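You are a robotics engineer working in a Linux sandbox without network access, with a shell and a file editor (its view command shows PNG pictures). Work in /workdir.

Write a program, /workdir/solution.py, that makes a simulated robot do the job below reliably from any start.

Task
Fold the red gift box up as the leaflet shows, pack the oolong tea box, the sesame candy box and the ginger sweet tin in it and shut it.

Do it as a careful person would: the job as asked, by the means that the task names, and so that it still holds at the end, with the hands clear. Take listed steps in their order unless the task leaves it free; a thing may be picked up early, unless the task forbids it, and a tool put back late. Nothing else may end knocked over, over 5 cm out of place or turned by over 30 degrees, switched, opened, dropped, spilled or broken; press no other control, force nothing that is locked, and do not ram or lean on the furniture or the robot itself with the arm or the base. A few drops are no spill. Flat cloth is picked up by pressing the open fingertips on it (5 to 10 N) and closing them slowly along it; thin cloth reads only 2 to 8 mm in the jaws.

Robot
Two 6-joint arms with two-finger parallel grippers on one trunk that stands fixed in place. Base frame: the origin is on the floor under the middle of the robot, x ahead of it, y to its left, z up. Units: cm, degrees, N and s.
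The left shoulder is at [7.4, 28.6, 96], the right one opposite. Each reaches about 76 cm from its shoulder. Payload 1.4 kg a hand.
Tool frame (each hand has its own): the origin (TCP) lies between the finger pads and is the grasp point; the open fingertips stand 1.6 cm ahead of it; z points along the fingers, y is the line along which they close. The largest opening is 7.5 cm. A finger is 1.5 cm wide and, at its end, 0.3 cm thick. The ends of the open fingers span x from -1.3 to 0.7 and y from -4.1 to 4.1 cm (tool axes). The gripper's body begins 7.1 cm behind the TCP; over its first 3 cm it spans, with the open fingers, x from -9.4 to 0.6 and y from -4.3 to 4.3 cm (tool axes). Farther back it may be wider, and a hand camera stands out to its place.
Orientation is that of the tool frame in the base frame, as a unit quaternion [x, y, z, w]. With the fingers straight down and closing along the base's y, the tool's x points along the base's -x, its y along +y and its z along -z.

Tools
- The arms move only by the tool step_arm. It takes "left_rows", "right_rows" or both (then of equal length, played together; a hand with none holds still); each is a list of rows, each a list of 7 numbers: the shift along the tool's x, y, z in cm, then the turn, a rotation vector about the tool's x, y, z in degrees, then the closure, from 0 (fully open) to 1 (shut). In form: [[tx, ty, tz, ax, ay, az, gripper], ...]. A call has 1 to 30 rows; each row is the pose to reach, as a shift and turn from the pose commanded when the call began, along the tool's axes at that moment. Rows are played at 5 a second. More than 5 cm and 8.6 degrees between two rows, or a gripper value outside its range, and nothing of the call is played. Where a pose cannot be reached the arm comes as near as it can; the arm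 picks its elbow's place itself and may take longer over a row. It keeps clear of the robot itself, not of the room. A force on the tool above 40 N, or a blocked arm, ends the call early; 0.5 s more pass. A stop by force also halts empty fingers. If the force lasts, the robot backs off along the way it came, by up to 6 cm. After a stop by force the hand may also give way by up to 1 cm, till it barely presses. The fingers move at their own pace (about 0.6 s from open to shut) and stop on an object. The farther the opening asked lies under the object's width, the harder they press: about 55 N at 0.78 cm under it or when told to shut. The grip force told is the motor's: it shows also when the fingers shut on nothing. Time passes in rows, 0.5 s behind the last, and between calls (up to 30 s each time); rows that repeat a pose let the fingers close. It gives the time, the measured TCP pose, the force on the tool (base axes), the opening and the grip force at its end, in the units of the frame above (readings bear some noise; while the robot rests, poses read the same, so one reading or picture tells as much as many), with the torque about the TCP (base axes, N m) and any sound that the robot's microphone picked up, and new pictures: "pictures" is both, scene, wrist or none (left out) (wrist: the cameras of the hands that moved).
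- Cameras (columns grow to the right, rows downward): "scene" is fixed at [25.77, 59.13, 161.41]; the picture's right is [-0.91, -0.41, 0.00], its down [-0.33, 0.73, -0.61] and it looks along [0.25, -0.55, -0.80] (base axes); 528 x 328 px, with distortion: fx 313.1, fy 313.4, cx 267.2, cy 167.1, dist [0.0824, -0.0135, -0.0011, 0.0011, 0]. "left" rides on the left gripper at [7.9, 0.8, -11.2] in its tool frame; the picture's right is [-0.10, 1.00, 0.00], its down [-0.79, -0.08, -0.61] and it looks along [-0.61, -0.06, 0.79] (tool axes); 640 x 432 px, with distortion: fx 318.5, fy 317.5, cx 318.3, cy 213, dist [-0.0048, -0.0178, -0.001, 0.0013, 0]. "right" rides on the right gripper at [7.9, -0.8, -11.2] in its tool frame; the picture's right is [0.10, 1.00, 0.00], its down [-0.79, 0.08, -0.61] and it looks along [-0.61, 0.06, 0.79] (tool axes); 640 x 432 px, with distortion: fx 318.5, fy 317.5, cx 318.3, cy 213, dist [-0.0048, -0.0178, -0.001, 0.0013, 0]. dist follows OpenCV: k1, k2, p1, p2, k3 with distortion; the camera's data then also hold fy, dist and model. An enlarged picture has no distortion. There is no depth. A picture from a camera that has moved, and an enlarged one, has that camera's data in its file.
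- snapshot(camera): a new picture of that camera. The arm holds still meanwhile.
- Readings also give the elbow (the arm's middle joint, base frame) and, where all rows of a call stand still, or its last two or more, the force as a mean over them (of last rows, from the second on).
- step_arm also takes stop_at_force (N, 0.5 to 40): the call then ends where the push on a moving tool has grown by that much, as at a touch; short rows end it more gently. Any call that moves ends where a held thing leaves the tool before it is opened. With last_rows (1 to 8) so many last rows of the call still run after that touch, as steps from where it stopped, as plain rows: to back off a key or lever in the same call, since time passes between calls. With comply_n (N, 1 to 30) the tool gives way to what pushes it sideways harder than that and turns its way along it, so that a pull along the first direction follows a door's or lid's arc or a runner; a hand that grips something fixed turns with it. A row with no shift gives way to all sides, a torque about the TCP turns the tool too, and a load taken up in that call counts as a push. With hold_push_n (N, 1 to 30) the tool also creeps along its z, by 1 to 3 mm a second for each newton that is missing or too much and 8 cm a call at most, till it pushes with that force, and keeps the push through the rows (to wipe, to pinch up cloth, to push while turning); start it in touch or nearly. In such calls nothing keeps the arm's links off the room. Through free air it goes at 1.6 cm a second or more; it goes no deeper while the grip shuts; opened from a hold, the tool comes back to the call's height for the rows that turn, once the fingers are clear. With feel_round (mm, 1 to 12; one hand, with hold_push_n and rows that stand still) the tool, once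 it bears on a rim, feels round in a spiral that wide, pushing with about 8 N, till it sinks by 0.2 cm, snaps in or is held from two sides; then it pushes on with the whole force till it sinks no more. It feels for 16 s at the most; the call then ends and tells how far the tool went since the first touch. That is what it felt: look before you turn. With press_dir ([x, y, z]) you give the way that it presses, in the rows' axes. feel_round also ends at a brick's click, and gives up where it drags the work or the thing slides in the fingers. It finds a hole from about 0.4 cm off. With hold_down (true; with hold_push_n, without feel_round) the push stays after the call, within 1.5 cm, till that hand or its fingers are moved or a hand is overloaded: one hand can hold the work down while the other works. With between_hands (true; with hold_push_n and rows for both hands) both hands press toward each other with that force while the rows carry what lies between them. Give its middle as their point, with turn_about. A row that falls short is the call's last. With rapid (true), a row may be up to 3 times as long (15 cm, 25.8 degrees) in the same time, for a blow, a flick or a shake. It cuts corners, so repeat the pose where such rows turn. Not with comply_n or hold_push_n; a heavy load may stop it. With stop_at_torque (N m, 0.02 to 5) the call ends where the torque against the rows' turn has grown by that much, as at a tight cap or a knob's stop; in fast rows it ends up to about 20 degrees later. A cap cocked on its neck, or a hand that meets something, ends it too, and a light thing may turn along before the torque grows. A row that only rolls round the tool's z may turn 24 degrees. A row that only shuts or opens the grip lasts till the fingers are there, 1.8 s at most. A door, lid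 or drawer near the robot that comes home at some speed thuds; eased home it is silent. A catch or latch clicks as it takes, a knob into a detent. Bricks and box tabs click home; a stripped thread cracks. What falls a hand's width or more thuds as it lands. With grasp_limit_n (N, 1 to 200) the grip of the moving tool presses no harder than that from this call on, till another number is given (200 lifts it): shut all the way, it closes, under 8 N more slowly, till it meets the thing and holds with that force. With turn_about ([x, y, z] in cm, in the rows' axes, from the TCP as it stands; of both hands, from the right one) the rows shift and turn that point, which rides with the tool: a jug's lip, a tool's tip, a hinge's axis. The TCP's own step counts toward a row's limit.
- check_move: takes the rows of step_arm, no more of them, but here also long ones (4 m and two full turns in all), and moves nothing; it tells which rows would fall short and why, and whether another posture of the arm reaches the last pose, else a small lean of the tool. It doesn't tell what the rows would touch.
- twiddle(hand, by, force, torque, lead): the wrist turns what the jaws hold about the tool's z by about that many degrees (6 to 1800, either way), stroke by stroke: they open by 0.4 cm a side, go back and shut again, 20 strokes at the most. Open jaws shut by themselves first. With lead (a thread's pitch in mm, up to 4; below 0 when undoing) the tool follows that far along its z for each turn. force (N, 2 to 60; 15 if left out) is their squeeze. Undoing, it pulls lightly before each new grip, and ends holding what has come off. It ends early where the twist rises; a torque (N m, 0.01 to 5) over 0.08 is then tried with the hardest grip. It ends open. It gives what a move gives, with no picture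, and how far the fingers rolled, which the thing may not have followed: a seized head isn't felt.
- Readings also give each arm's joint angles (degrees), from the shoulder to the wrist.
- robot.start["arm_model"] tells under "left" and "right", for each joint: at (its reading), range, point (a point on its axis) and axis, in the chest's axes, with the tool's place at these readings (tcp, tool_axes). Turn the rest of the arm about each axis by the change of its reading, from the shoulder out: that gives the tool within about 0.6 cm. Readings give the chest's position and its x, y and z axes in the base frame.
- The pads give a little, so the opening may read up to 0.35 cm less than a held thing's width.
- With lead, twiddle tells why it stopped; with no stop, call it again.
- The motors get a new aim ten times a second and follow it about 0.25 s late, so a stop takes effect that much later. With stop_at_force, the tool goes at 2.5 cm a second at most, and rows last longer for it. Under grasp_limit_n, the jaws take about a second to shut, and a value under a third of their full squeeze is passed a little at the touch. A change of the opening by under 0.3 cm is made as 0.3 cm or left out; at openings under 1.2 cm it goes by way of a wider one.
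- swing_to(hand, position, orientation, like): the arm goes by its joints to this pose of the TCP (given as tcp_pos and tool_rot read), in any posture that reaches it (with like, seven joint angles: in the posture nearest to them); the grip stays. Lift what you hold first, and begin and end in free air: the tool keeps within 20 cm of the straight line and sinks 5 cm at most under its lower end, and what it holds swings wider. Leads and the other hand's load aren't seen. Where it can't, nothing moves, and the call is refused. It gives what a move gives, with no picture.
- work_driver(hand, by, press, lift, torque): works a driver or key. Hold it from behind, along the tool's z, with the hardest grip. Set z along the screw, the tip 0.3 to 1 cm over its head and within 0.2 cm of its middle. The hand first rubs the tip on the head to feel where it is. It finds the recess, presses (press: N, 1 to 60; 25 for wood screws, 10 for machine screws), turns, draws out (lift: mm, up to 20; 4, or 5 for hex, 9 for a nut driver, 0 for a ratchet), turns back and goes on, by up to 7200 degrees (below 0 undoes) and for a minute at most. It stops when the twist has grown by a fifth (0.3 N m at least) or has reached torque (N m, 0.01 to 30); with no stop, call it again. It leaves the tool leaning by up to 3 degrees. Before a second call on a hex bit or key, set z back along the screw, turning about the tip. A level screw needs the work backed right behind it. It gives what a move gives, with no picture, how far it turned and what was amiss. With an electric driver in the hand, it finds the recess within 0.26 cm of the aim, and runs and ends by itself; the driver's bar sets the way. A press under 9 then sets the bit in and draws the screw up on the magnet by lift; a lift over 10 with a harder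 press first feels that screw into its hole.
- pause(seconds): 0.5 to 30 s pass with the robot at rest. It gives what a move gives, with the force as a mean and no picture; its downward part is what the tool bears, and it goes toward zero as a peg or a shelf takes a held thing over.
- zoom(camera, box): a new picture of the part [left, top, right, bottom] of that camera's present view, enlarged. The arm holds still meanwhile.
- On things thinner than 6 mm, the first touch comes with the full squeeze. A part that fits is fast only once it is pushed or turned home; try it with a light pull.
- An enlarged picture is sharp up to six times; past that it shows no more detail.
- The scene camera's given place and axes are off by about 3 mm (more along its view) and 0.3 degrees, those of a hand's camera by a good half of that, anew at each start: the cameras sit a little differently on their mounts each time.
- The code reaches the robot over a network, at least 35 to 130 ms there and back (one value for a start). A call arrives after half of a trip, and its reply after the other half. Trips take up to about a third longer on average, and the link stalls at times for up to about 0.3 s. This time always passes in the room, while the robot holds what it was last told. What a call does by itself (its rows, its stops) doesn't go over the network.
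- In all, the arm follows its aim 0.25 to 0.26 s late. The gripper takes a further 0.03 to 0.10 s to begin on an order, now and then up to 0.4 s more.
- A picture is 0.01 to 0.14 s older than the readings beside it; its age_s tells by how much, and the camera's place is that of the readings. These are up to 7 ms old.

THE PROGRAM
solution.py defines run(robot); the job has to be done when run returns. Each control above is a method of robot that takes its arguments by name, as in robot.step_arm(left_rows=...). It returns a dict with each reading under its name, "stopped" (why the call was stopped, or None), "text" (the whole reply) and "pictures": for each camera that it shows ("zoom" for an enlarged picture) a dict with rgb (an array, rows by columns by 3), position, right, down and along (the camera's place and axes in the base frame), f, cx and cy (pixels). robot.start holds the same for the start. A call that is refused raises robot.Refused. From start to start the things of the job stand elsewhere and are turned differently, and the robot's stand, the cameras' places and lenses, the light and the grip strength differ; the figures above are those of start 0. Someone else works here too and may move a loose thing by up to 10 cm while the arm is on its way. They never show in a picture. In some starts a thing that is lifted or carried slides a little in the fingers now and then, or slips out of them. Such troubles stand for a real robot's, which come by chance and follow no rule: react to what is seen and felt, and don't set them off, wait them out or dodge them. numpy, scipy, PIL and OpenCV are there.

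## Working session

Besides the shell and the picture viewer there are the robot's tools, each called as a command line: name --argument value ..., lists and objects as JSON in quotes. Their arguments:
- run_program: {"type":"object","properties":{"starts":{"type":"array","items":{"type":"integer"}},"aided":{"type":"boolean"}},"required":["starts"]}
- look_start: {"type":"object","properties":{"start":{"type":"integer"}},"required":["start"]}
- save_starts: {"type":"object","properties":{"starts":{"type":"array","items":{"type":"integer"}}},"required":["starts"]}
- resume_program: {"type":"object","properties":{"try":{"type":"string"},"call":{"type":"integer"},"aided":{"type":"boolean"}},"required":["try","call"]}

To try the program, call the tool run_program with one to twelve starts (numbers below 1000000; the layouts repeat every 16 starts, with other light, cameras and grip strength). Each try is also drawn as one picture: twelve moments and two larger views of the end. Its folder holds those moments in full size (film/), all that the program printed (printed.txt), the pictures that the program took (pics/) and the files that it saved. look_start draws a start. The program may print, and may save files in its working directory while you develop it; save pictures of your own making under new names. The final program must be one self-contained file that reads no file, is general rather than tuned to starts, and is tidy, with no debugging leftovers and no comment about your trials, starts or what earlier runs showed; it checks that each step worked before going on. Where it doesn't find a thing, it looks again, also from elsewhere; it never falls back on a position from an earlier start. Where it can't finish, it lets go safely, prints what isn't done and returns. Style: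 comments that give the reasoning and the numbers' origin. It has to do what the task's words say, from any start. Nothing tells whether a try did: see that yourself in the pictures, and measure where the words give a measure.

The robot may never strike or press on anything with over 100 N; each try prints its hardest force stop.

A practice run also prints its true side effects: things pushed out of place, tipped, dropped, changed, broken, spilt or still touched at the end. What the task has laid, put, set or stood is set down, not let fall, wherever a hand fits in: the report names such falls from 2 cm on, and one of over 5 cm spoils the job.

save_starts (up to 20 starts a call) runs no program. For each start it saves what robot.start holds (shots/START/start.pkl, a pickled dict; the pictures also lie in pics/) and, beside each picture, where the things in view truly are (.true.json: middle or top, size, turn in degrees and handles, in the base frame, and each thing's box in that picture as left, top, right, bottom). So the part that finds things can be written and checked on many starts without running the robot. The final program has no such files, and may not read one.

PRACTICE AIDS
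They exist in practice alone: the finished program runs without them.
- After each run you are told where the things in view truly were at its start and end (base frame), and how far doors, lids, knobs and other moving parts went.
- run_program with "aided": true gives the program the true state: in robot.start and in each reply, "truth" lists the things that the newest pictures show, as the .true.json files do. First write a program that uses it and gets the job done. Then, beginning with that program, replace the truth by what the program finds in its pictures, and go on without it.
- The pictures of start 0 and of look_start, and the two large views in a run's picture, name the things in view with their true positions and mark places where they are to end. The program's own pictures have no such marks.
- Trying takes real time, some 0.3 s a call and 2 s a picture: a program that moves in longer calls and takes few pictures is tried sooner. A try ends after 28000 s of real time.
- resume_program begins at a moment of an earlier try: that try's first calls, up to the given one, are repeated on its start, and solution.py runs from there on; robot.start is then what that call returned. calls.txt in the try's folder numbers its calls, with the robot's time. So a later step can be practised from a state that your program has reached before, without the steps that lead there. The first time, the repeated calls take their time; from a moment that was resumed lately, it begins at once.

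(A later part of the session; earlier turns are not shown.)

```bash
cd /workdir && cat s5_fold.py | sed -n 1,330p
```

```text
# ------------------------------------------------------------------ finding what is on the table

def find_blank(b):
    """Search the whole table for the flat blank, then fit it and the hands' cameras to its edges."""
    views = [b.view(camera) for camera in ('scene', *END)]
    card = sum(weight * view.from_above(view.red - view.wood) for weight, view in zip((1, .3, .3), views))
    place, match = best_match(card, np.maximum(-card, 0), OUTLINE.values(), range(-180, 180, 3))
    if match < .4:
        return False
    b.box = Box((*place[:2], wrap(place[2] + 60) - 60))     # turns are counted from the usual -60
    refine(b.box, views[:1], {}, 2, (6, 4, 3))
    views[0] = b.zoom(b.box.corners())
    refine(b.box, views, {}, 1, (36, 24, 16, 10, 6, 4, 3, 3))
    for hand, view in zip(END, views[1:]):
        b.learn(hand, view)
    return True


def find_tray(b, views):
    """The tray is a 16 x 24 cm gap in the wood that holds the green, yellow and orange things."""
    wood = np.max([view.from_above(view.wood, 1) for view in views], 0)
    things = np.max([view.from_above(view.colour(c), 2) for view in views for c in ('green', 'yellow', 'orange')], 0)
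    red = np.max([view.from_above(view.red) for view in views], 0)
    table = (MAP[..., 0] > b.edge) & (MAP[..., 1] > -48)
    place, match = best_match(np.where(table, 3 * things - wood - red, -1), wood * table / 2, [rectangle(16, 24)], range(0, 180, 4))
    return place if match > .3 else None


def survey(b):
    """Find the table's near edge, the blank and the tray. What an arm hides in one picture shows
    in another, so the arms are moved until all is found."""
    b.park('left', 'right')
    views = [View(b.scene, white_balance(b.scene))]
    for outward in (12, -12, 0):
        views.append(b.view('scene'))
        table = np.max([view.from_above(view.wood) for view in views], 0)[:50, 20:120].mean(1)
        b.edge = MAP[np.cumsum(table - .4 * table[38:].mean()).argmin(), 0, 0] + .5
        b.tray = find_tray(b, views)
        if find_blank(b) and b.tray is not None:
            return
        for hand in END:
            b.travel(hand, Goal((32, -END[hand] * (32 + outward), 100), DOWN))
    raise Stuck('the blank or the tray is nowhere to be seen')


# ------------------------------------------------------------------------ moving the box about

def way_to(b, goal, holder_gap=lambda place: 9):
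    """Places by which the box gets to the goal; to turn it may have to draw away from the tray."""
    start = b.box.place

    def gap(place):
        return min(b.clearance(Box(place, b.box.angles)), holder_gap(place))

    def tightest(way):
        legs = zip([start] + way, way)
        return min(gap(p) for a, c in legs for p in np.linspace(a, c, int(np.abs((c - a) / (3, 3, 8)).max()) + 2))

    enough = min(2.5, gap(start), gap(goal)) - .3
    ways = [[goal]]
    for dy in (0, 3, 6, 9, 12):
        for x in (start[0], goal[0], goal[0] + 2, goal[0] - 4):
            y = max(start[1], goal[1]) + dy
            ways.append([vec(x, y, start[2]), vec(x, y, goal[2]), goal])
    gaps = []
    for way in ways:
        gaps.append(tightest(way))
        if gaps[-1] >= enough:
            break
    return ways[np.argmax(gaps)]


# Inner corners of the flat blank that take a fingertip: the tip's place in the corner, and where it
# would leave the two edges that meet there, the anticlockwise one first.
NOTCHES = np.array([[(16.7, -7.2), (24.5, -6.5), (16.6, -11.4)], [(16.7, 7.2), (16.6, 11.4), (24.5, 6.5)],
                    [(12, 13.7), (15.6, 18.6), (16.3, 12)], [(9.5, 25.75), (9.4, 29.6), (15.3, 23.5)]])
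NOTCHES = np.vstack([NOTCHES, NOTCHES[:, (0, 2, 1)] * (-1, 1), [[(0, -12.75), (1.3, -13.8), (-1.3, -13.8)]]])


def drag_goal(hand, xy, height, force=None):
    """A shut hand over a point of the table, tilted outward as far as the reach needs."""
    x, y = xy - BASE[hand]
    heading = np.degrees(np.arctan2(y, x))
    R = aimed(heading, ramp(np.hypot(x, y), (27, -10), (38, 0), (62, 36)), heading + 180)
    return Goal(vec(*xy, TABLE + height) - R @ TIP, R, 1, force)


def notch_holds(start, way):
    """For a tip in each notch (rows) with the other tip in each notch (columns): by how much the
    two would have to part for it to slide out as they move the blank that way."""
    spots = NOTCHES[:, 0]
    spans = np.linalg.norm(NOTCHES[:, :, None] - spots, axis=3)
    depths = spans[:, 1:] - spans[:, :1]
    # The blank's friction acts about 15 cm from its middle, which lies at Y = 6.
    turn, shift = np.radians(way[2]), way[:2] @ rot_z(start[2] + way[2] / 2)[:2, :2] - (6 * np.radians(way[2]), 0)
    moments = 15 ** 2 * turn + ((0, 6) - spots) @ (shift[1], -shift[0])
    return np.minimum(np.where(moments > 0, depths[:, 0], depths[:, 1]), 2 + 3 * depths.min(1))


def drag_tracks(b, goal):
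    """For each hand the track of a notch, for as much of the way as both can reach and hold on.
    A track begins and ends 1.7 cm outside its notch."""
    def roomy(tracks, i):
        S = [b.arm[h].spheres(b.arm[h].solve(pose.p, pose.R)[0], 1) for h in END for pose in [drag_goal(h, tracks[h][i], 0)]]
        return min(map(trunk_gap, S)) > 1.2 and sphere_gap(*S) > 4

    spots, start, options = NOTCHES[:, 0], b.box.place, []
    outside = spots + 1.7 * unit(unit(NOTCHES[:, 1:] - spots[:, None]).sum(1))
    for share in (1, .8, .6, .45, .3, .2, .1):
        way = (goal - start) * share
        places = np.linspace(start, start + way, int(max(abs(way[2]) / 5, np.hypot(*way[:2]) / 2)) + 2)
        tracks = np.array([xy @ rot_z(p[2])[:2, :2].T + p[:2]
                           for p, xy in [(start, outside), *[(p, spots) for p in places], (places[-1], outside)]])
        free = [tray_gap(b.tray, np.c_[track, np.tile((TABLE, 0), (len(track), 1))]) > 2
                and track[:, 0].min() > max(26, b.edge + 1.5) for track in tracks.swapaxes(0, 1)]
        strain = {}
        for hand in END:
            radii = np.linalg.norm(tracks - BASE[hand], axis=2)
            near, far = radii.min(0), radii.max(0)
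            strain[hand] = np.where(free & (near > 27) & (far < 61), np.maximum(far - 52, 0) + np.maximum(31 - near, 0), np.inf)
        apart = (tracks[:, :, None, 1] - tracks[:, None, :, 1]).min(0)
        holds = notch_holds(start, way)
        holds = np.minimum(holds, holds.T)
        cost = ((strain['left'][:, None] + strain['right'] + np.maximum(20 - apart, 0)) / 3
                + 3 * np.maximum(2.5 - holds, 0) ** 2 - 9 * np.log(share))
        options += [(cost[i, j], {'left': tracks[:, i], 'right': tracks[:, j]})
                    for i, j in np.argwhere(np.isfinite(cost) & (holds > .4) & (apart > 3))]
    for _, chosen in sorted(options, key=lambda option: option[0]):
        if all(roomy(chosen, i) for i in (0, -1, *[chosen[h][:, 0].argmin() for h in END])):
            return chosen
    raise Stuck('the blank lies out of reach')


def drag(b, goal):
    """Slide and turn the flat blank between two fingertips that stand on the table beside it.

    A tilted hand that falls behind its command digs in and locks. So each short step is commanded
    from where the tip has got to, with a push against friction that is adapted as it goes.
    """
    tracks = drag_tracks(b, goal)
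    last, push = len(tracks['left']) - 1, dict.fromkeys(END, 1.5)

    def tip(h):
        p, R = b.pose(h)
        return p + R @ TIP - (0, 0, TABLE)

    def step(i):
        goals, wanted = {}, {}
        for h in END:
            here = tip(h)
            way = tracks[h][i] - here[:2]
            length = np.linalg.norm(way) + 1e-6
            wanted[h] = here[:2], way / length, min(length, 2)
            force = vec(*way / length * push[h] * min(1, length), -4)       # 4 N keep the tip on the table
            goals[h] = [drag_goal(h, here[:2] + way / length * min(length, 2), here[2], force)]
        b.go(goals, speed=3)
        for h, (here, direction, length) in wanted.items():
            if length > .6:
                push[h] = np.clip(push[h] + length - (tip(h)[:2] - here) @ direction, .5, 10)

    for h in sorted(END, key=lambda h: -np.linalg.norm(tracks[h][0] - tip(OTHER[h])[:2])):
        b.travel(h, drag_goal(h, tracks[h][0], 5))
    b.go({h: [drag_goal(h, tracks[h][0], .2), drag_goal(h, tracks[h][0], 0, vec(0, 0, -5))] for h in END}, speed=1.5)
    for i in range(1, last):
        for _ in range(4):
            step(i)
            if max(np.linalg.norm(tracks[h][i] - tip(h)[:2]) for h in END) < (1.2 if 1 < i < last - 1 else .7):
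                break
    b.go({h: [drag_goal(h, tip(h)[:2], .5), *[drag_goal(h, tracks[h][last], z) for z in (2, 9)]] for h in END}, speed=2)


def lay_out(b):
    """Bring the blank before the robot with its lid to the left, so that each hand has a wall."""
    survey(b)
    goal = b.best_place((45, 13, 0), long_wall_keys(b))
    for _ in range(16):
        if np.abs((goal - b.box.place) / (1.5, 1.5, 4.5)).max() < 1:
            break
        way = way_to(b, goal)
        aim = next((p for p in way if np.abs((p - b.box.place) / (2.5, 2.5, 9)).max() > 1), goal)
        drag(b, aim)
        if not find_blank(b):
            survey(b)
    if np.abs((goal - b.box.place) / (3, 3, 9)).max() > 1:
        raise Stuck('the blank does not follow the fingers')
    b.park('left', 'right')


class Grip:
    """One hand's pinch on the front wall, by which the box is carried and held down."""

    def __init__(self, b, hand, wide):
        self.b, self.hand, self.wide = b, hand, wide
        b.approach(hand, lambda: Grip.pose(b.box, hand, wide, min(90, b.angle('front wall')), 12, .4), 'front wall')
        self.box, self.angle = b.box.copy(), min(90, b.angle('front wall'))
        b.move(hand, self.at(self.angle, 9, .4), self.at(self.angle, closure=.4), speed=2)
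        b.move(hand, self.at(self.angle), self.at(self.angle), grasp_limit_n=45)

    @staticmethod
    def pose(box, hand, wide, angle=90, radius=4.8, closure=1, press=0, lift=0):
        """The hand leans toward its own end of the box; `wide` leaves the room over the box free."""
        s = END[hand]
        x, lean = (4.5, 47) if wide else (6.5, 34) if hand == 'left' else (5.5, 25)
        R = box.R @ rot_x(90 - angle) @ rot_y(s * lean) @ aimed(0, 0, 90 - 90 * s)
        place = vec(s * x, -DEPTH - radius * cos(angle), HALF_CARD + lift + radius * sin(angle))
        return Goal(box.origin + box.R @ place, R, closure, vec(0, 0, -press) if press else None)

    def at(self, *how, **more):
        return Grip.pose(self.box, self.hand, self.wide, *how, **more)

    def holds(self):
        """Card between the pads reads 0.2 cm, and the box has to be where the hand took it."""
        slip = (self.b.box.place - self.box.place) / (2, 2, 7)
        return .08 < self.b.width(self.hand) < .8 and np.abs(slip).max() < 1

    def carry(self, goal):
        b, arm = self.b, self.b.arm[self.hand]

        def holder_gap(place):
            pose = Grip.pose(Box(place), self.hand, self.wide, self.angle)
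            q, miss = arm.solve(pose.p, pose.R)
            return min(arm.slack(q) / 3 - 2 * miss, trunk_gap(arm.spheres(q, 1)) + 1.5)

        slip, goals = self.box.place - b.box.place, []
        for place in way_to(b, goal, holder_gap):
            start = self.box.place
            for self.box.place in np.linspace(start, place + slip, int(np.abs((place - start) / (2, 2, 5)).max()) + 2)[1:]:
                goals.append(self.at(self.angle, lift=.15))
        b.relax(self.hand)
        b.move(self.hand, *goals, speed=1.5, turn=4)
        b.box.place = np.array(goal, float)

    def press(self, angle, force=13):
        """Hold the box down, with the front wall at this angle."""
        self.b.move(self.hand, self.at(angle, press=force), speed=1)
        self.angle = self.b.box.angles['front wall'] = angle

    def stand(self):
        """Bring the front wall exactly upright."""
        self.b.track(self.hand, self.at(max(self.angle, 86), press=5), self.at(90, press=5), speed=1)
        self.press(90, 14)

    def release(self):
        b, hand = self.b, self.hand
        b.track(hand, self.at(max(self.angle, 86), press=5), self.at(89, press=5), speed=1)
        b.relax(hand)
        b.move(hand, self.at(89))
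        b.move(hand, self.at(89, closure=.4), self.at(89, closure=.4))
        b.move(hand, self.at(87, 12, .4), speed=2)


def let_go(b):
    if b.grip:
        grip, b.grip = b.grip, None
        grip.release()
        b.park(grip.hand)


def hold(b, hand, place=None, angle=90.5, wide=False):
    """Have the box held down by this hand, at the given place or where it is."""
    if b.grip and (b.grip.hand, b.grip.wide) != (hand, wide):
        let_go(b)
    for _ in range(4):
        b.grip = b.grip or Grip(b, hand, wide)
        if b.grip.holds():
            far = place is not None and np.abs((place - b.box.place) / (1, 1, 3)).max() > 1
            if far:
                b.grip.carry(place)
            b.grip.press(angle)
            b.see(moved=3 if far else 1)
            if b.grip.holds():
                return
        let_go(b)
        b.see(hand, guess={'front wall': (88, 8)}, moved=5)
    raise Stuck('the front wall slips out of the fingers')


# -------------------------------------------------------------------- the front and back walls

LINE = -5       # X at which the hands lift these walls: holder and lifter in line, or the blank turns


def attempt(b, hand, action, *arguments):
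    """Do one try of something; if the hand is stopped by force, draw it back and tell so."""
    try:
        return action(b, *arguments)
    except Bumped:
        b.back_off(hand)
        b.see(hand, moved=3)
        return False


def lift_front(b):
    """Give the front wall a first bend, so that a fingertip can get under it.

    Nothing slides under flat card. So the inner pad of an open finger is pressed against the cut
    edge and takes it up by friction, while the left hand holds the floor down.
    """
    holder, ahead = aimed(280, 40, 180), vec(0, 1, 0)
    b.travel('left', b.at((LINE, 6, 6), holder, 1))
    b.approach('right', lambda: b.at((LINE, -14, 6), aimed(90, 6, 180), 0))
    b.look('left')
    b.move('left', b.at((LINE, 3.5, 2), holder), b.at((LINE, 3.5, .3), holder), speed=2)
    b.move('left', b.at((LINE, 3.5, .3), holder, force=(0, -3, -22)), speed=1)

    def pad(y, z, force=None, closure=0):
        return b.at((LINE, y, z), R, closure, finger(R, ahead, closure), force)

    def pad_now():
        return b.tip('right', finger(R, ahead))

    # Each try leaves a little more set; a steeper hand then gets further under the edge.
    for tilt, push, down in ((8, 12, 6), (15, 12, 6), (28, 10, 4), (28, 9, 4)):
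        R = aimed(90, tilt, 180)
        b.move('right', pad(-15, 2), pad(-14.2, .1), pad(-14.2, .1, (0, 0, -3)), speed=1)
        b.look('right')
        z0 = pad_now()[2]
        b.move('right', pad(-13.2, z0, (0, 5, -3)), pad(-13.2, z0, (0, push + 2, -down)), speed=.6)
        b.look('right')
        y0 = pad_now()[1]
        for arc in ((0, 3, 6, 9, 12), (15, 18), (21,), (24,), (27,), (30,), (35,), (42,), (49,), (56,)):
            b.move('right', *[pad(y0 + 6.8 - 6.8 * cos(a), z0 + 6.8 * sin(a),
                                  rot_x(-a) @ (0, push * min(1, (70 - a) / 40), min(5, a / 3))) for a in arc], speed=.3)
            if pad_now()[2] > 3.8 or pad_now()[1] > y0 + 3:
                break
        if pad_now()[2] > 3.7 and pad_now()[1] < y0 + 3.5:
            break
        b.move('right', pad(-15, pad_now()[2]), pad(-16, 3), speed=1)
    R = aimed(90, 30, 180)
```

```bash
cd /workdir && cat s5_fold.py | sed -n 330,720p
```

```text
    R = aimed(90, 30, 180)
    b.move('right', pad(-11.5, 3.5, (0, 4, 1)), pad(-9.5, 3.8, (0, 5, 1)), speed=1)
    b.move('right', pad(-13, 2.5), pad(-18, 2.5), pad(-17, 2, closure=1), pad(-17, 1.5, closure=1), speed=1)
    b.move('left', b.at((LINE, 3.5, .4), holder), b.at((LINE, 5, 3), holder), speed=1.5)
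    b.see('right', guess={'front wall': (14, 10)})


def on_wall(b, wall, angle, push=0, drag_down=0, radius=5.4):
    """A shut fingertip on the outer face of the front or the back wall."""
    if wall == 'front wall':
        s, x, R = -1, -3, aimed(72, ramp(angle, (30, 48), (70, 35)), 190)
    else:
        s, x, R = 1, LINE, rot_y(-10) @ aimed(280, ramp(angle, (60, 58), (90, 45), (125, 30)), 190)
    force = (0, -s * (push * sin(angle) * (1 if push < 12 else .8) + drag_down * cos(angle)),
             push * cos(angle) - drag_down * sin(angle))
    return b.at(b.box.point(wall, (x, s * (DEPTH + radius), -.45), {wall: angle}), R, 1, force=force)


def ears_of(wall):
    return [f'{hand} {wall.split()[0]} ear' for hand in END]


def ease_off(b, hand, wall):
    """Let an overfolded wall rise behind the fingertip."""
    b.move(hand, on_wall(b, wall, 140, 6), *[on_wall(b, wall, a) for a in range(135, 70, -10)], speed=1.5)


def fold_front(b, push):
    """From 134 on the wall's flat ears bear on the side walls; 15 N take it to about 138."""
    wall, holder, start = 'front wall', aimed(277, 48, 180), b.angle('front wall')
    b.travel('left', b.at((-3, 5.5, 2.5), holder, 1))
    b.look('left')
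    b.move('left', b.at((-3, 5.5, .3), holder), b.at((-3, 5.5, .3), holder, force=(0, -3, -18)), speed=1.5)
    before = max(8, start - 15)
    b.travel('right', on_wall(b, wall, before, radius=9), wanted=.8)
    b.look('right')
    b.move('right', on_wall(b, wall, before, radius=5.8))
    b.track('right', *[on_wall(b, wall, a, 6) for a in np.arange(start, 138, 12)], speed=1.5)
    b.relax('right')
    b.move('right', on_wall(b, wall, 145, push), speed=1)
    b.wait(30)
    ease_off(b, 'right', wall)
    b.move('right', on_wall(b, wall, 60, radius=12))
    b.move('left', b.at((-3, 5.5, .5), holder), b.at((-3, 12, 6), holder), speed=2)
    b.see('right', guess={wall: (83, 12), **dict.fromkeys(ears_of(wall), (-8, 10))}, moved=2)


def front_wall(b):
    """It need not stay quite upright, as it will be held in the fingers."""
    push = 15
    for _ in range(5):
        if b.angle('front wall') < 7:
            attempt(b, 'right', lift_front)
        if b.angle('front wall') >= 7:
            attempt(b, 'right', fold_front, push)
        if b.angle('front wall') >= 76:
            return
        push += 4 * (b.angle('front wall') > 60)
    raise Stuck('the front wall does not stay up')


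FLOOR_HOLDER = rot_y(-18) @ aimed(90, 27, 180)      # the right hand, reaching over the front wall
BACKSTOP = aimed(88, 52, 180)


def hold_floor(b):
    b.approach('right', lambda: b.at((LINE, -3, 11), FLOOR_HOLDER, 1))
    b.move('right', *[b.at((LINE, y, z), FLOOR_HOLDER) for y, z in ((0, 7), (.4, 2), (.2, .3))], speed=2)
    b.move('right', b.at((LINE, .2, .3), FLOOR_HOLDER, force=(0, 2, -20)), speed=1)
    b.see(guess={'front wall': (b.angle('front wall') - 5, 7)})     # the hand leans on it a little


def leave_floor(b):
    b.move('right', *[b.at((LINE, y, z), FLOOR_HOLDER) for y, z in ((.2, .6), (-.8, 5), (-3, 10))], speed=2)


def lift_lid(b, push):
    """Take the far edge of the tuck flap up by friction, as with the front wall."""
    R, back = aimed(270, 10, 180), vec(0, -1, 0)
    point = finger(R, back)

    def pad(y, z, force=None):
        return b.at((LINE, y, z), R, 0, point, force)

    def on_edge(a, force):
        give = min(1, a / 16)       # the two outer creases give a little under the pull
        edge = b.box.point('tuck flap', (0, 32, -HALF_CARD), {'back wall': a, 'lid': 13 * give, 'tuck flap': 4 * give})
        inward = (vec(0, DEPTH, 0) - edge) / np.linalg.norm(vec(0, DEPTH, 0) - edge)
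        turned = rot_y(-.6 * min(a, 25)) @ aimed(270, ramp(a, (0, 10), (20, 18)), 180)
        return b.at(edge + inward * min(a / 100, .2) + (LINE, 0, z0), turned, 0, point,
                    force * inward + min(1.5, a / 4) * vec(0, -sin(a), cos(a)))

    b.travel('left', pad(30, 10))
    b.look('left')
    b.move('left', pad(33.2, 2), pad(33, .1), pad(33, .1, (0, 0, -3)), speed=1.5)
    b.look('left')
    z0 = b.tip('left', point)[2]
    b.move('left', pad(32, z0, (0, -4, -3)), pad(32, z0, (0, -1 - push, -3)), speed=.6)
    b.look('left')
    b.move('left', *[on_edge(a, push) for a in (0, 1, 2, 3, 5)], speed=.4)
    b.move('left', *[on_edge(a, push) for a in (8, 12, 16, 20, 24)], speed=1)
    b.wait(2)
    b.move('left', on_edge(16, 2), on_edge(8, 1), pad(35, 3), speed=1.5)
    b.see('left', guess={'back wall': (0, 2), 'lid': (7, 5), 'tuck flap': (1, 2)})


def on_page(b, angle, radius, closure=1, pull=0, lift=0):
    """The left hand's pinch on the tuck flap, in polar terms about the back wall's crease."""
    R = rot_x(max(angle + 4, 34) - 90) @ rot_y(-ramp(angle, (5, 35), (80, 30))) @ DOWN
    return b.at(vec(-4, DEPTH + radius * cos(angle), HALF_CARD + radius * sin(angle)), R, closure, np.zeros(3),
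                rot_x(angle) @ (0, pull, lift))


def turn_page(b):
    """Turn back wall, lid and tuck flap over like a page; a pull keeps the outer creases straight."""
    R = b.box.R.T @ on_page(b, 0, 0).R
    _, y, z = b.box.point('tuck flap', (0, 30, 0)) - (0, DEPTH, HALF_CARD)
    start, radius = max(12, np.degrees(np.arctan2(z, y))), np.hypot(y, z) + .7

    def under(y, z):
        return b.at((-3.4, y, z), R, .3, finger(R, (0, -1, 0), .3))

    if start < 15:
        edge = b.box.point('tuck flap', (0, 32, 0))[1]
        b.travel('left', under(edge + 2.5, 2), wanted=1)
        b.look('left')
        b.track('left', under(edge + 1.5, .8), under(edge - 2.2, .8), speed=1.5)
    else:
        b.approach('left', lambda: on_page(b, start, radius + 6, .3))
    b.move('left', on_page(b, start - 1, radius, .3), speed=1)
    b.move('left', *[on_page(b, start, radius, closure) for closure in (.6, 1, 1)], grasp_limit_n=40)
    if b.width('left') > .08:
        radius = np.hypot(*b.tip('left', np.zeros(3))[1:] - (DEPTH, HALF_CARD))
        for a in (16, 22, 28, 34, 40, 46, 56, 68, 80, 92, 100, 105):
            if a > start:
                pull = ramp(a, (16, 3), (22, 7), (46, 7), (70, 3))
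                b.track('left', on_page(b, a, radius, 1, pull, 1.5), speed=2, free=vec(0, cos(a), sin(a)))
        b.wait(20)
        b.relax('left')
        b.move('left', *[on_page(b, a, radius, 1, 1) for a in (95, 80, 68, 60)], speed=2)
        start = 60
    b.relax('left')
    b.move('left', on_page(b, start, radius, .3), on_page(b, start - 2, 31, .3), speed=2)
    if start == 60:
        b.see('left', guess={'back wall': (50, 20), 'lid': (9, 5), 'tuck flap': (4, 4)})
    else:
        b.see('left', guess={name: (b.angle(name), 5) for name in ('back wall', 'lid')})


def behind_wall(b, angle, by):
    return on_wall(b, 'back wall', angle).shifted(b.box.R @ by)


def prebend_back(b):
    """While the floor is still held down, bend the wall till the lid meets that hand. About 60
    degrees stay, and from there on the push on the wall is too light to tip the box up."""
    wall, start = 'back wall', b.angle('back wall')
    b.travel('left', behind_wall(b, start - 14, (-2, 6, 3)))
    b.look('left')
    b.move('left', on_wall(b, wall, start - 14), speed=2)
    b.track('left', *[on_wall(b, wall, a, ramp(a - start, (0, 1), (45, 6.5), (75, 11)), radius=5.1)
                      for a in np.arange(128, start, -9)[::-1]], speed=1.5)
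    b.wait(20)
    b.relax('left')
    b.move('left', *[on_wall(b, wall, a) for a in range(110, 45, -10)], behind_wall(b, 50, (-2, 6, 3)), speed=1.5)
    b.see('left', guess={wall: (60, 15), 'lid': (5, 8)})


def set_backstop(b):
    """The right fingertip on the table before the front wall keeps the box from sliding."""
    b.approach('right', lambda: b.at((LINE, -10, 3), BACKSTOP, 1))
    b.track('right', b.at((LINE, -7.9, 1.5), BACKSTOP), b.at((LINE, -6.9, .6), BACKSTOP), speed=1.5)
    b.move('right', b.at((LINE, -6.7, 0), BACKSTOP, force=(0, 3, -14)), speed=1)


def push_back_wall(b, start):
    """The tip slides toward the crease on the way, and its friction helps to keep the floor down.
    Under this load the arm gives, and the wall stays 10 to 15 degrees behind the aim."""
    b.track('left', *[on_wall(b, 'back wall', a, ramp(a - start, (0, 1), (45, 6.5)) + ramp(a, (95, 0), (140, 5.4)),
                              ramp(a - start, (0, .5), (25, 1.5)) * (a < 110), ramp(a, (65, 5.5), (100, 4.8), (134, 5.3)))
                      for a in np.arange(143, start - 4, -9.5)[::-1]], speed=1.5)
    b.see('left', guess={'back wall': (128, 30), 'lid': (b.angle('lid'), 7)}, moved=2)


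def overfold_back(b, target):
    """Press the wall down to the target. Its ears bear on the side walls and have to be bent back,
    which takes 18 to 33 N; near 150 they give way all at once, and the push has to be eased."""
    wall, lid = 'back wall', b.angle('lid')
    b.relax('left')
    for push in range(18, 34, 3):
        b.move('left', on_wall(b, wall, 147, push), speed=1)
        b.wait(1)
        angle = max(b.angle(wall) + 3, 143)     # from 146 on the lid lies on the right hand
        b.see('left', guess={wall: (angle, 7), 'lid': (min(lid, 154 - angle), 8),
                             **dict.fromkeys(ears_of(wall), (-1.9 * (angle - 135), 4))}, moved=2)
        if not 115 < b.angle(wall) < target:
            break
    if b.angle(wall) > 115:
        push -= ramp(b.angle(wall), (147, 0), (151, 4))
        b.move('left', on_wall(b, wall, 147, push), speed=1)
        b.wait(25)
    return push


def bend_lid_back(b, push):
    """Lifting has left the lid bent forward, where its wings would bar the side walls' way. While
    the wall is still held down, the right hand raises the lid to 120 and so bends it back. With
    no backstop, the wall has to be pressed so steeply that the box stays put by friction."""
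    b.move('left', Goal(*b.pose('left'), 1, b.box.R @ (0, -.15 * push, -.85 * push)), speed=1)
    way = [b.at((LINE, y, z), BACKSTOP) for y, z in ((-9.5, 1.5), (-10.5, 5), (-8.5, 8.5), (-4.5, 11))]
    b.relax('right')
    b.track('right', *way, speed=1.5)
    b.wait(8)
    b.relax('right')
    b.move('right', way[-2], b.at((LINE, -16, 7), BACKSTOP), speed=2)


def fold_back(b, target):
    wall, start = 'back wall', b.angle('back wall')
    b.travel('left', behind_wall(b, start - 14, (-2, 6, 3)))
    set_backstop(b)
    b.look('left')
    b.move('left', on_wall(b, wall, start - 14), speed=2)
    for _ in range(3):
        if b.angle(wall) < 115:
            push_back_wall(b, b.angle(wall))
    push = overfold_back(b, target) if b.angle(wall) >= 115 else 0
    if b.angle(wall) >= 115:
        bend_lid_back(b, push)
        ease_off(b, 'left', wall)
        guess = {wall: (90, 12), 'lid': (-8, 8), **{name: (.7 * b.angle(name), 10) for name in ears_of(wall)}}
    else:
        b.relax('right')
        b.move('right', b.at((LINE, -8.5, .6), BACKSTOP), b.at((LINE, -16, 7), BACKSTOP))
        guess = {wall: (65, 20), 'lid': (b.angle('lid'), 8)}
    b.relax('left')
    b.move('left', on_wall(b, wall, 70), behind_wall(b, 70, (0, 6, 5)), speed=2)
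    b.see('left', 'right', guess={**guess, 'front wall': (b.angle('front wall'), 8)}, moved=3)


def back_wall(b):
    """It has to stay at 87 or more, or its ears will stand up in the way of the side walls' tops."""
    hold_floor(b)
    for push in (6, 7, 8, 6, 7):
        if b.box.point('tuck flap', (0, 32, 0))[2] < 1.4:
            attempt(b, 'left', lift_lid, push)
        if b.box.point('tuck flap', (0, 32, 0))[2] >= 1.4:
            attempt(b, 'left', turn_page)
        if b.angle('back wall') >= 35:
            break
    else:
        raise Stuck('the lid cannot be lifted')
    for enough in (57, 50):
        if b.angle('back wall') < enough:
            attempt(b, 'left', prebend_back)
    leave_floor(b)
    target = 147.5
    for _ in range(4):
        attempt(b, 'left', fold_back, target)
        if b.angle('back wall') >= 87:
            break
        target += 3 * (b.angle('back wall') > 70)
    b.park('right', 'left')
    if b.angle('back wall') < 80:
        raise Stuck('the back wall does not stay up')


def long_wall_keys(b):
    low = aimed(90, 30, 180)
    steep = aimed(90, 8, 180)
    return [('right', b.at((LINE, -18, 2), low, 0, finger(low, (0, 1, 0)))),
            ('right', b.at((LINE, -13, 1), steep, 0, finger(steep, (0, 1, 0)), (0, 12, 0))),
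            ('right', on_wall(b, 'front wall', 8, radius=9)), ('right', on_wall(b, 'front wall', 148)),
            ('right', b.at((LINE, .2, .3), FLOOR_HOLDER, 1)), ('right', b.at((LINE, -7.5, 0), BACKSTOP, 1)),
            ('left', b.at((-3, 5.5, .3), aimed(277, 48, 180), 1)), ('left', on_page(b, 105, 24)),
            ('left', on_page(b, 58, 31)), ('left', on_wall(b, 'back wall', 36)),
            ('left', b.at((LINE, 37, 2), aimed(270, 10, 180), 0))]


# ---------------------------------------------------------------------------- ears and lid wings

def fold_flap(b, hand, flap, touch, entry, parents):
    """Push a flap round to 150 with a shut fingertip and hold it, till it stays at 90 by itself.

    touch(angle, push, back) is the fingertip on the flap, entry(angle) the way to it from outside.
    """
    def measure(angle, spread):
        b.see(hand, guess={flap: (angle, spread), **{name: (b.angle(name), 4) for name in parents}})
        return b.angle(flap)

    def at_tip():
        p, R = b.pose(hand)
        tips = {a: goal.p + goal.R @ TIP for a in range(20, 170, 4) for goal in [touch(a, 0, 0)]}
        return min(tips, key=lambda a: np.linalg.norm(tips[a] - p - R @ TIP))

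    def stroke(b, target):
        b.approach(hand, lambda: entry(b.angle(flap))[0], flap)
        start, aim = b.angle(flap), 148
        b.move(hand, *entry(start)[1:], speed=2)
        b.track(hand, *[touch(a, 1, 0) for a in np.arange(aim, start - 8, -11)[::-1]], speed=1.5)
        reached = measure(at_tip() - 3, 30)
        for _ in range(3):
            if not 100 < reached < target:
                break
            aim += min(15, target + 2 - reached)
            b.track(hand, touch(aim, 1, 0), speed=1)
            reached = measure(reached + 5, 8)
        b.relax(hand)
        if reached > 100:
            b.wait(25)
            b.move(hand, *[touch(a, 0, 0) for a in (*np.arange(aim - 12, 60, -12), 60)], speed=1.5)
            aim = 60
        b.move(hand, touch(aim, 0, 7), touch(aim, 0, 8).shifted((0, 0, 4)))
        measure(88 if reached > 100 else reached, 15)
        return reached > 100

    target = 149
    for _ in range(5):
        if b.angle(flap) >= 86.5:
            return
        target += 3 * attempt(b, hand, stroke, target)
    if b.angle(flap) < 85:
        raise Stuck(f'the {flap} does not stay folded')


def on_ear(b, hand, which, angle, push=0, back=0, clear=0):
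    """A shut fingertip on an ear, or `back` from that along the fingers, or `clear` of its face."""
    s, name = END[hand], f'{hand} {which} ear'
    if which == 'front':
        R = aimed(90 + s * ramp(angle, (20, 55), (100, 80 if s > 0 else 64)), 34, 270 + 70 * s)
        radius, y = ramp(angle, (20, 5), (70, 4.5)), -DEPTH - 4.2
    else:
        # The hand lies low, its finger plates turned down, to pass under the wing. Drawing the tip
        # toward the crease on the way keeps the wall from tipping inward.
        R = aimed(90 + s * ramp(angle, (30, 73), (80, 48), (143, 20)), ramp(angle, (-20, 54), (15, 62), (143, 60)),
                  270 - s * ramp(angle, (0, 5), (45, 30)))
        radius, y = ramp(angle, (17, 4.75), (35, 4.9), (90, 3.6), (125, 4.4)), DEPTH + ramp(angle, (70, 3), (120, 4))
    normal = b.box.normal(name, {name: angle})
    place = b.box.point(name, (s * (10 + radius), y, -.6 - clear), {name: angle})
    if which == 'back' and angle < 17:
        # The ear still crosses the line of the fingers, so it is their flat side that bears on its end.
        beside = vec(.29 * s, .96, 0)
        end = b.box.point(name, (s * 16.05, DEPTH + 4, 0), {name: angle})
        place = end + ramp(angle, (-45, 2.6), (17, 1.5)) * R[:, 2] + (ramp(angle, (0, .85), (17, .6)) + clear) * beside
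    return b.at(place - back * R[:, 2], R, 1, force=2 * push * normal)


def fold_ears(b, hand):
    """The back ear goes first: the folded front ear would be in the hand's way."""
    def back(angle, *how, **more):
        return on_ear(b, hand, 'back', angle, *how, **more)

    def front(angle, *how, **more):
        return on_ear(b, hand, 'front', angle, *how, **more)

    fold_flap(b, hand, hand + ' back ear', back,
              lambda a: [back(a, back=4.5, clear=1.8), back(a, back=2, clear=1.8), back(a, clear=1.5)], ['back wall'])
    fold_flap(b, hand, hand + ' front ear', front,
              lambda a: [front(a - 15, back=6), front(a - 19, back=3), front(a - 20)], [])


def on_wing(b, hand, angle, push=0, back=0, radius=None, lid=None):
    """The lid gives as the wing is pushed: first forward, then back."""
    s, name = END[hand], hand + ' lid wing'
    R = aimed(90 + s * ramp(angle, (0, 88 if s > 0 else 76), (50, 72), (100, 40)), 65, 270 - s * ramp(angle, (60, 0), (90, 30)))
    lid = b.angle('lid') if lid is None else lid
    angles = {name: angle, 'lid': lid + ramp(angle, (0, 0), (20, 5), (80, 0), (150, -8))}
    radius = radius or ramp(angle, (0, 4.7), (50, 3.9), (100, 4), (140, 4.3))
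    place = b.box.point(name, (s * (9.18 + radius), 18.1, -.6), angles) - back * R[:, 2]
    return b.at(place, R, 1, force=3 * push * b.box.normal(name, angles))


def fold_wing(b, hand):
    def wing(angle, *how, **more):
        return on_wing(b, hand, angle, *how, lid=lid, **more)

    keys = [(hand, on_wing(b, hand, a, radius=r)) for a, r in ((-10, 8.5), (60, 4), (150, 4))]
    keys += [(h, Grip.pose(b.box, h, True)) for h in END]
    hold(b, OTHER[hand], b.best_place((42.5, 12, -91), keys), wide=True)
    lid = b.angle('lid')
    fold_flap(b, hand, hand + ' lid wing', wing,
              lambda a: [wing(a - 10, radius=8.5), wing(a - 14, radius=7), wing(a - 20)], ['lid'])
    b.park(hand)


# ----------------------------------------------------------------------------------- side walls

def lift_side(b, hand, push):
    """Take the inner wall's edge up by friction and bend it to 65, of which about 30 stay.

    A crease that has been bent further is too soft to raise the outer wall with.
```

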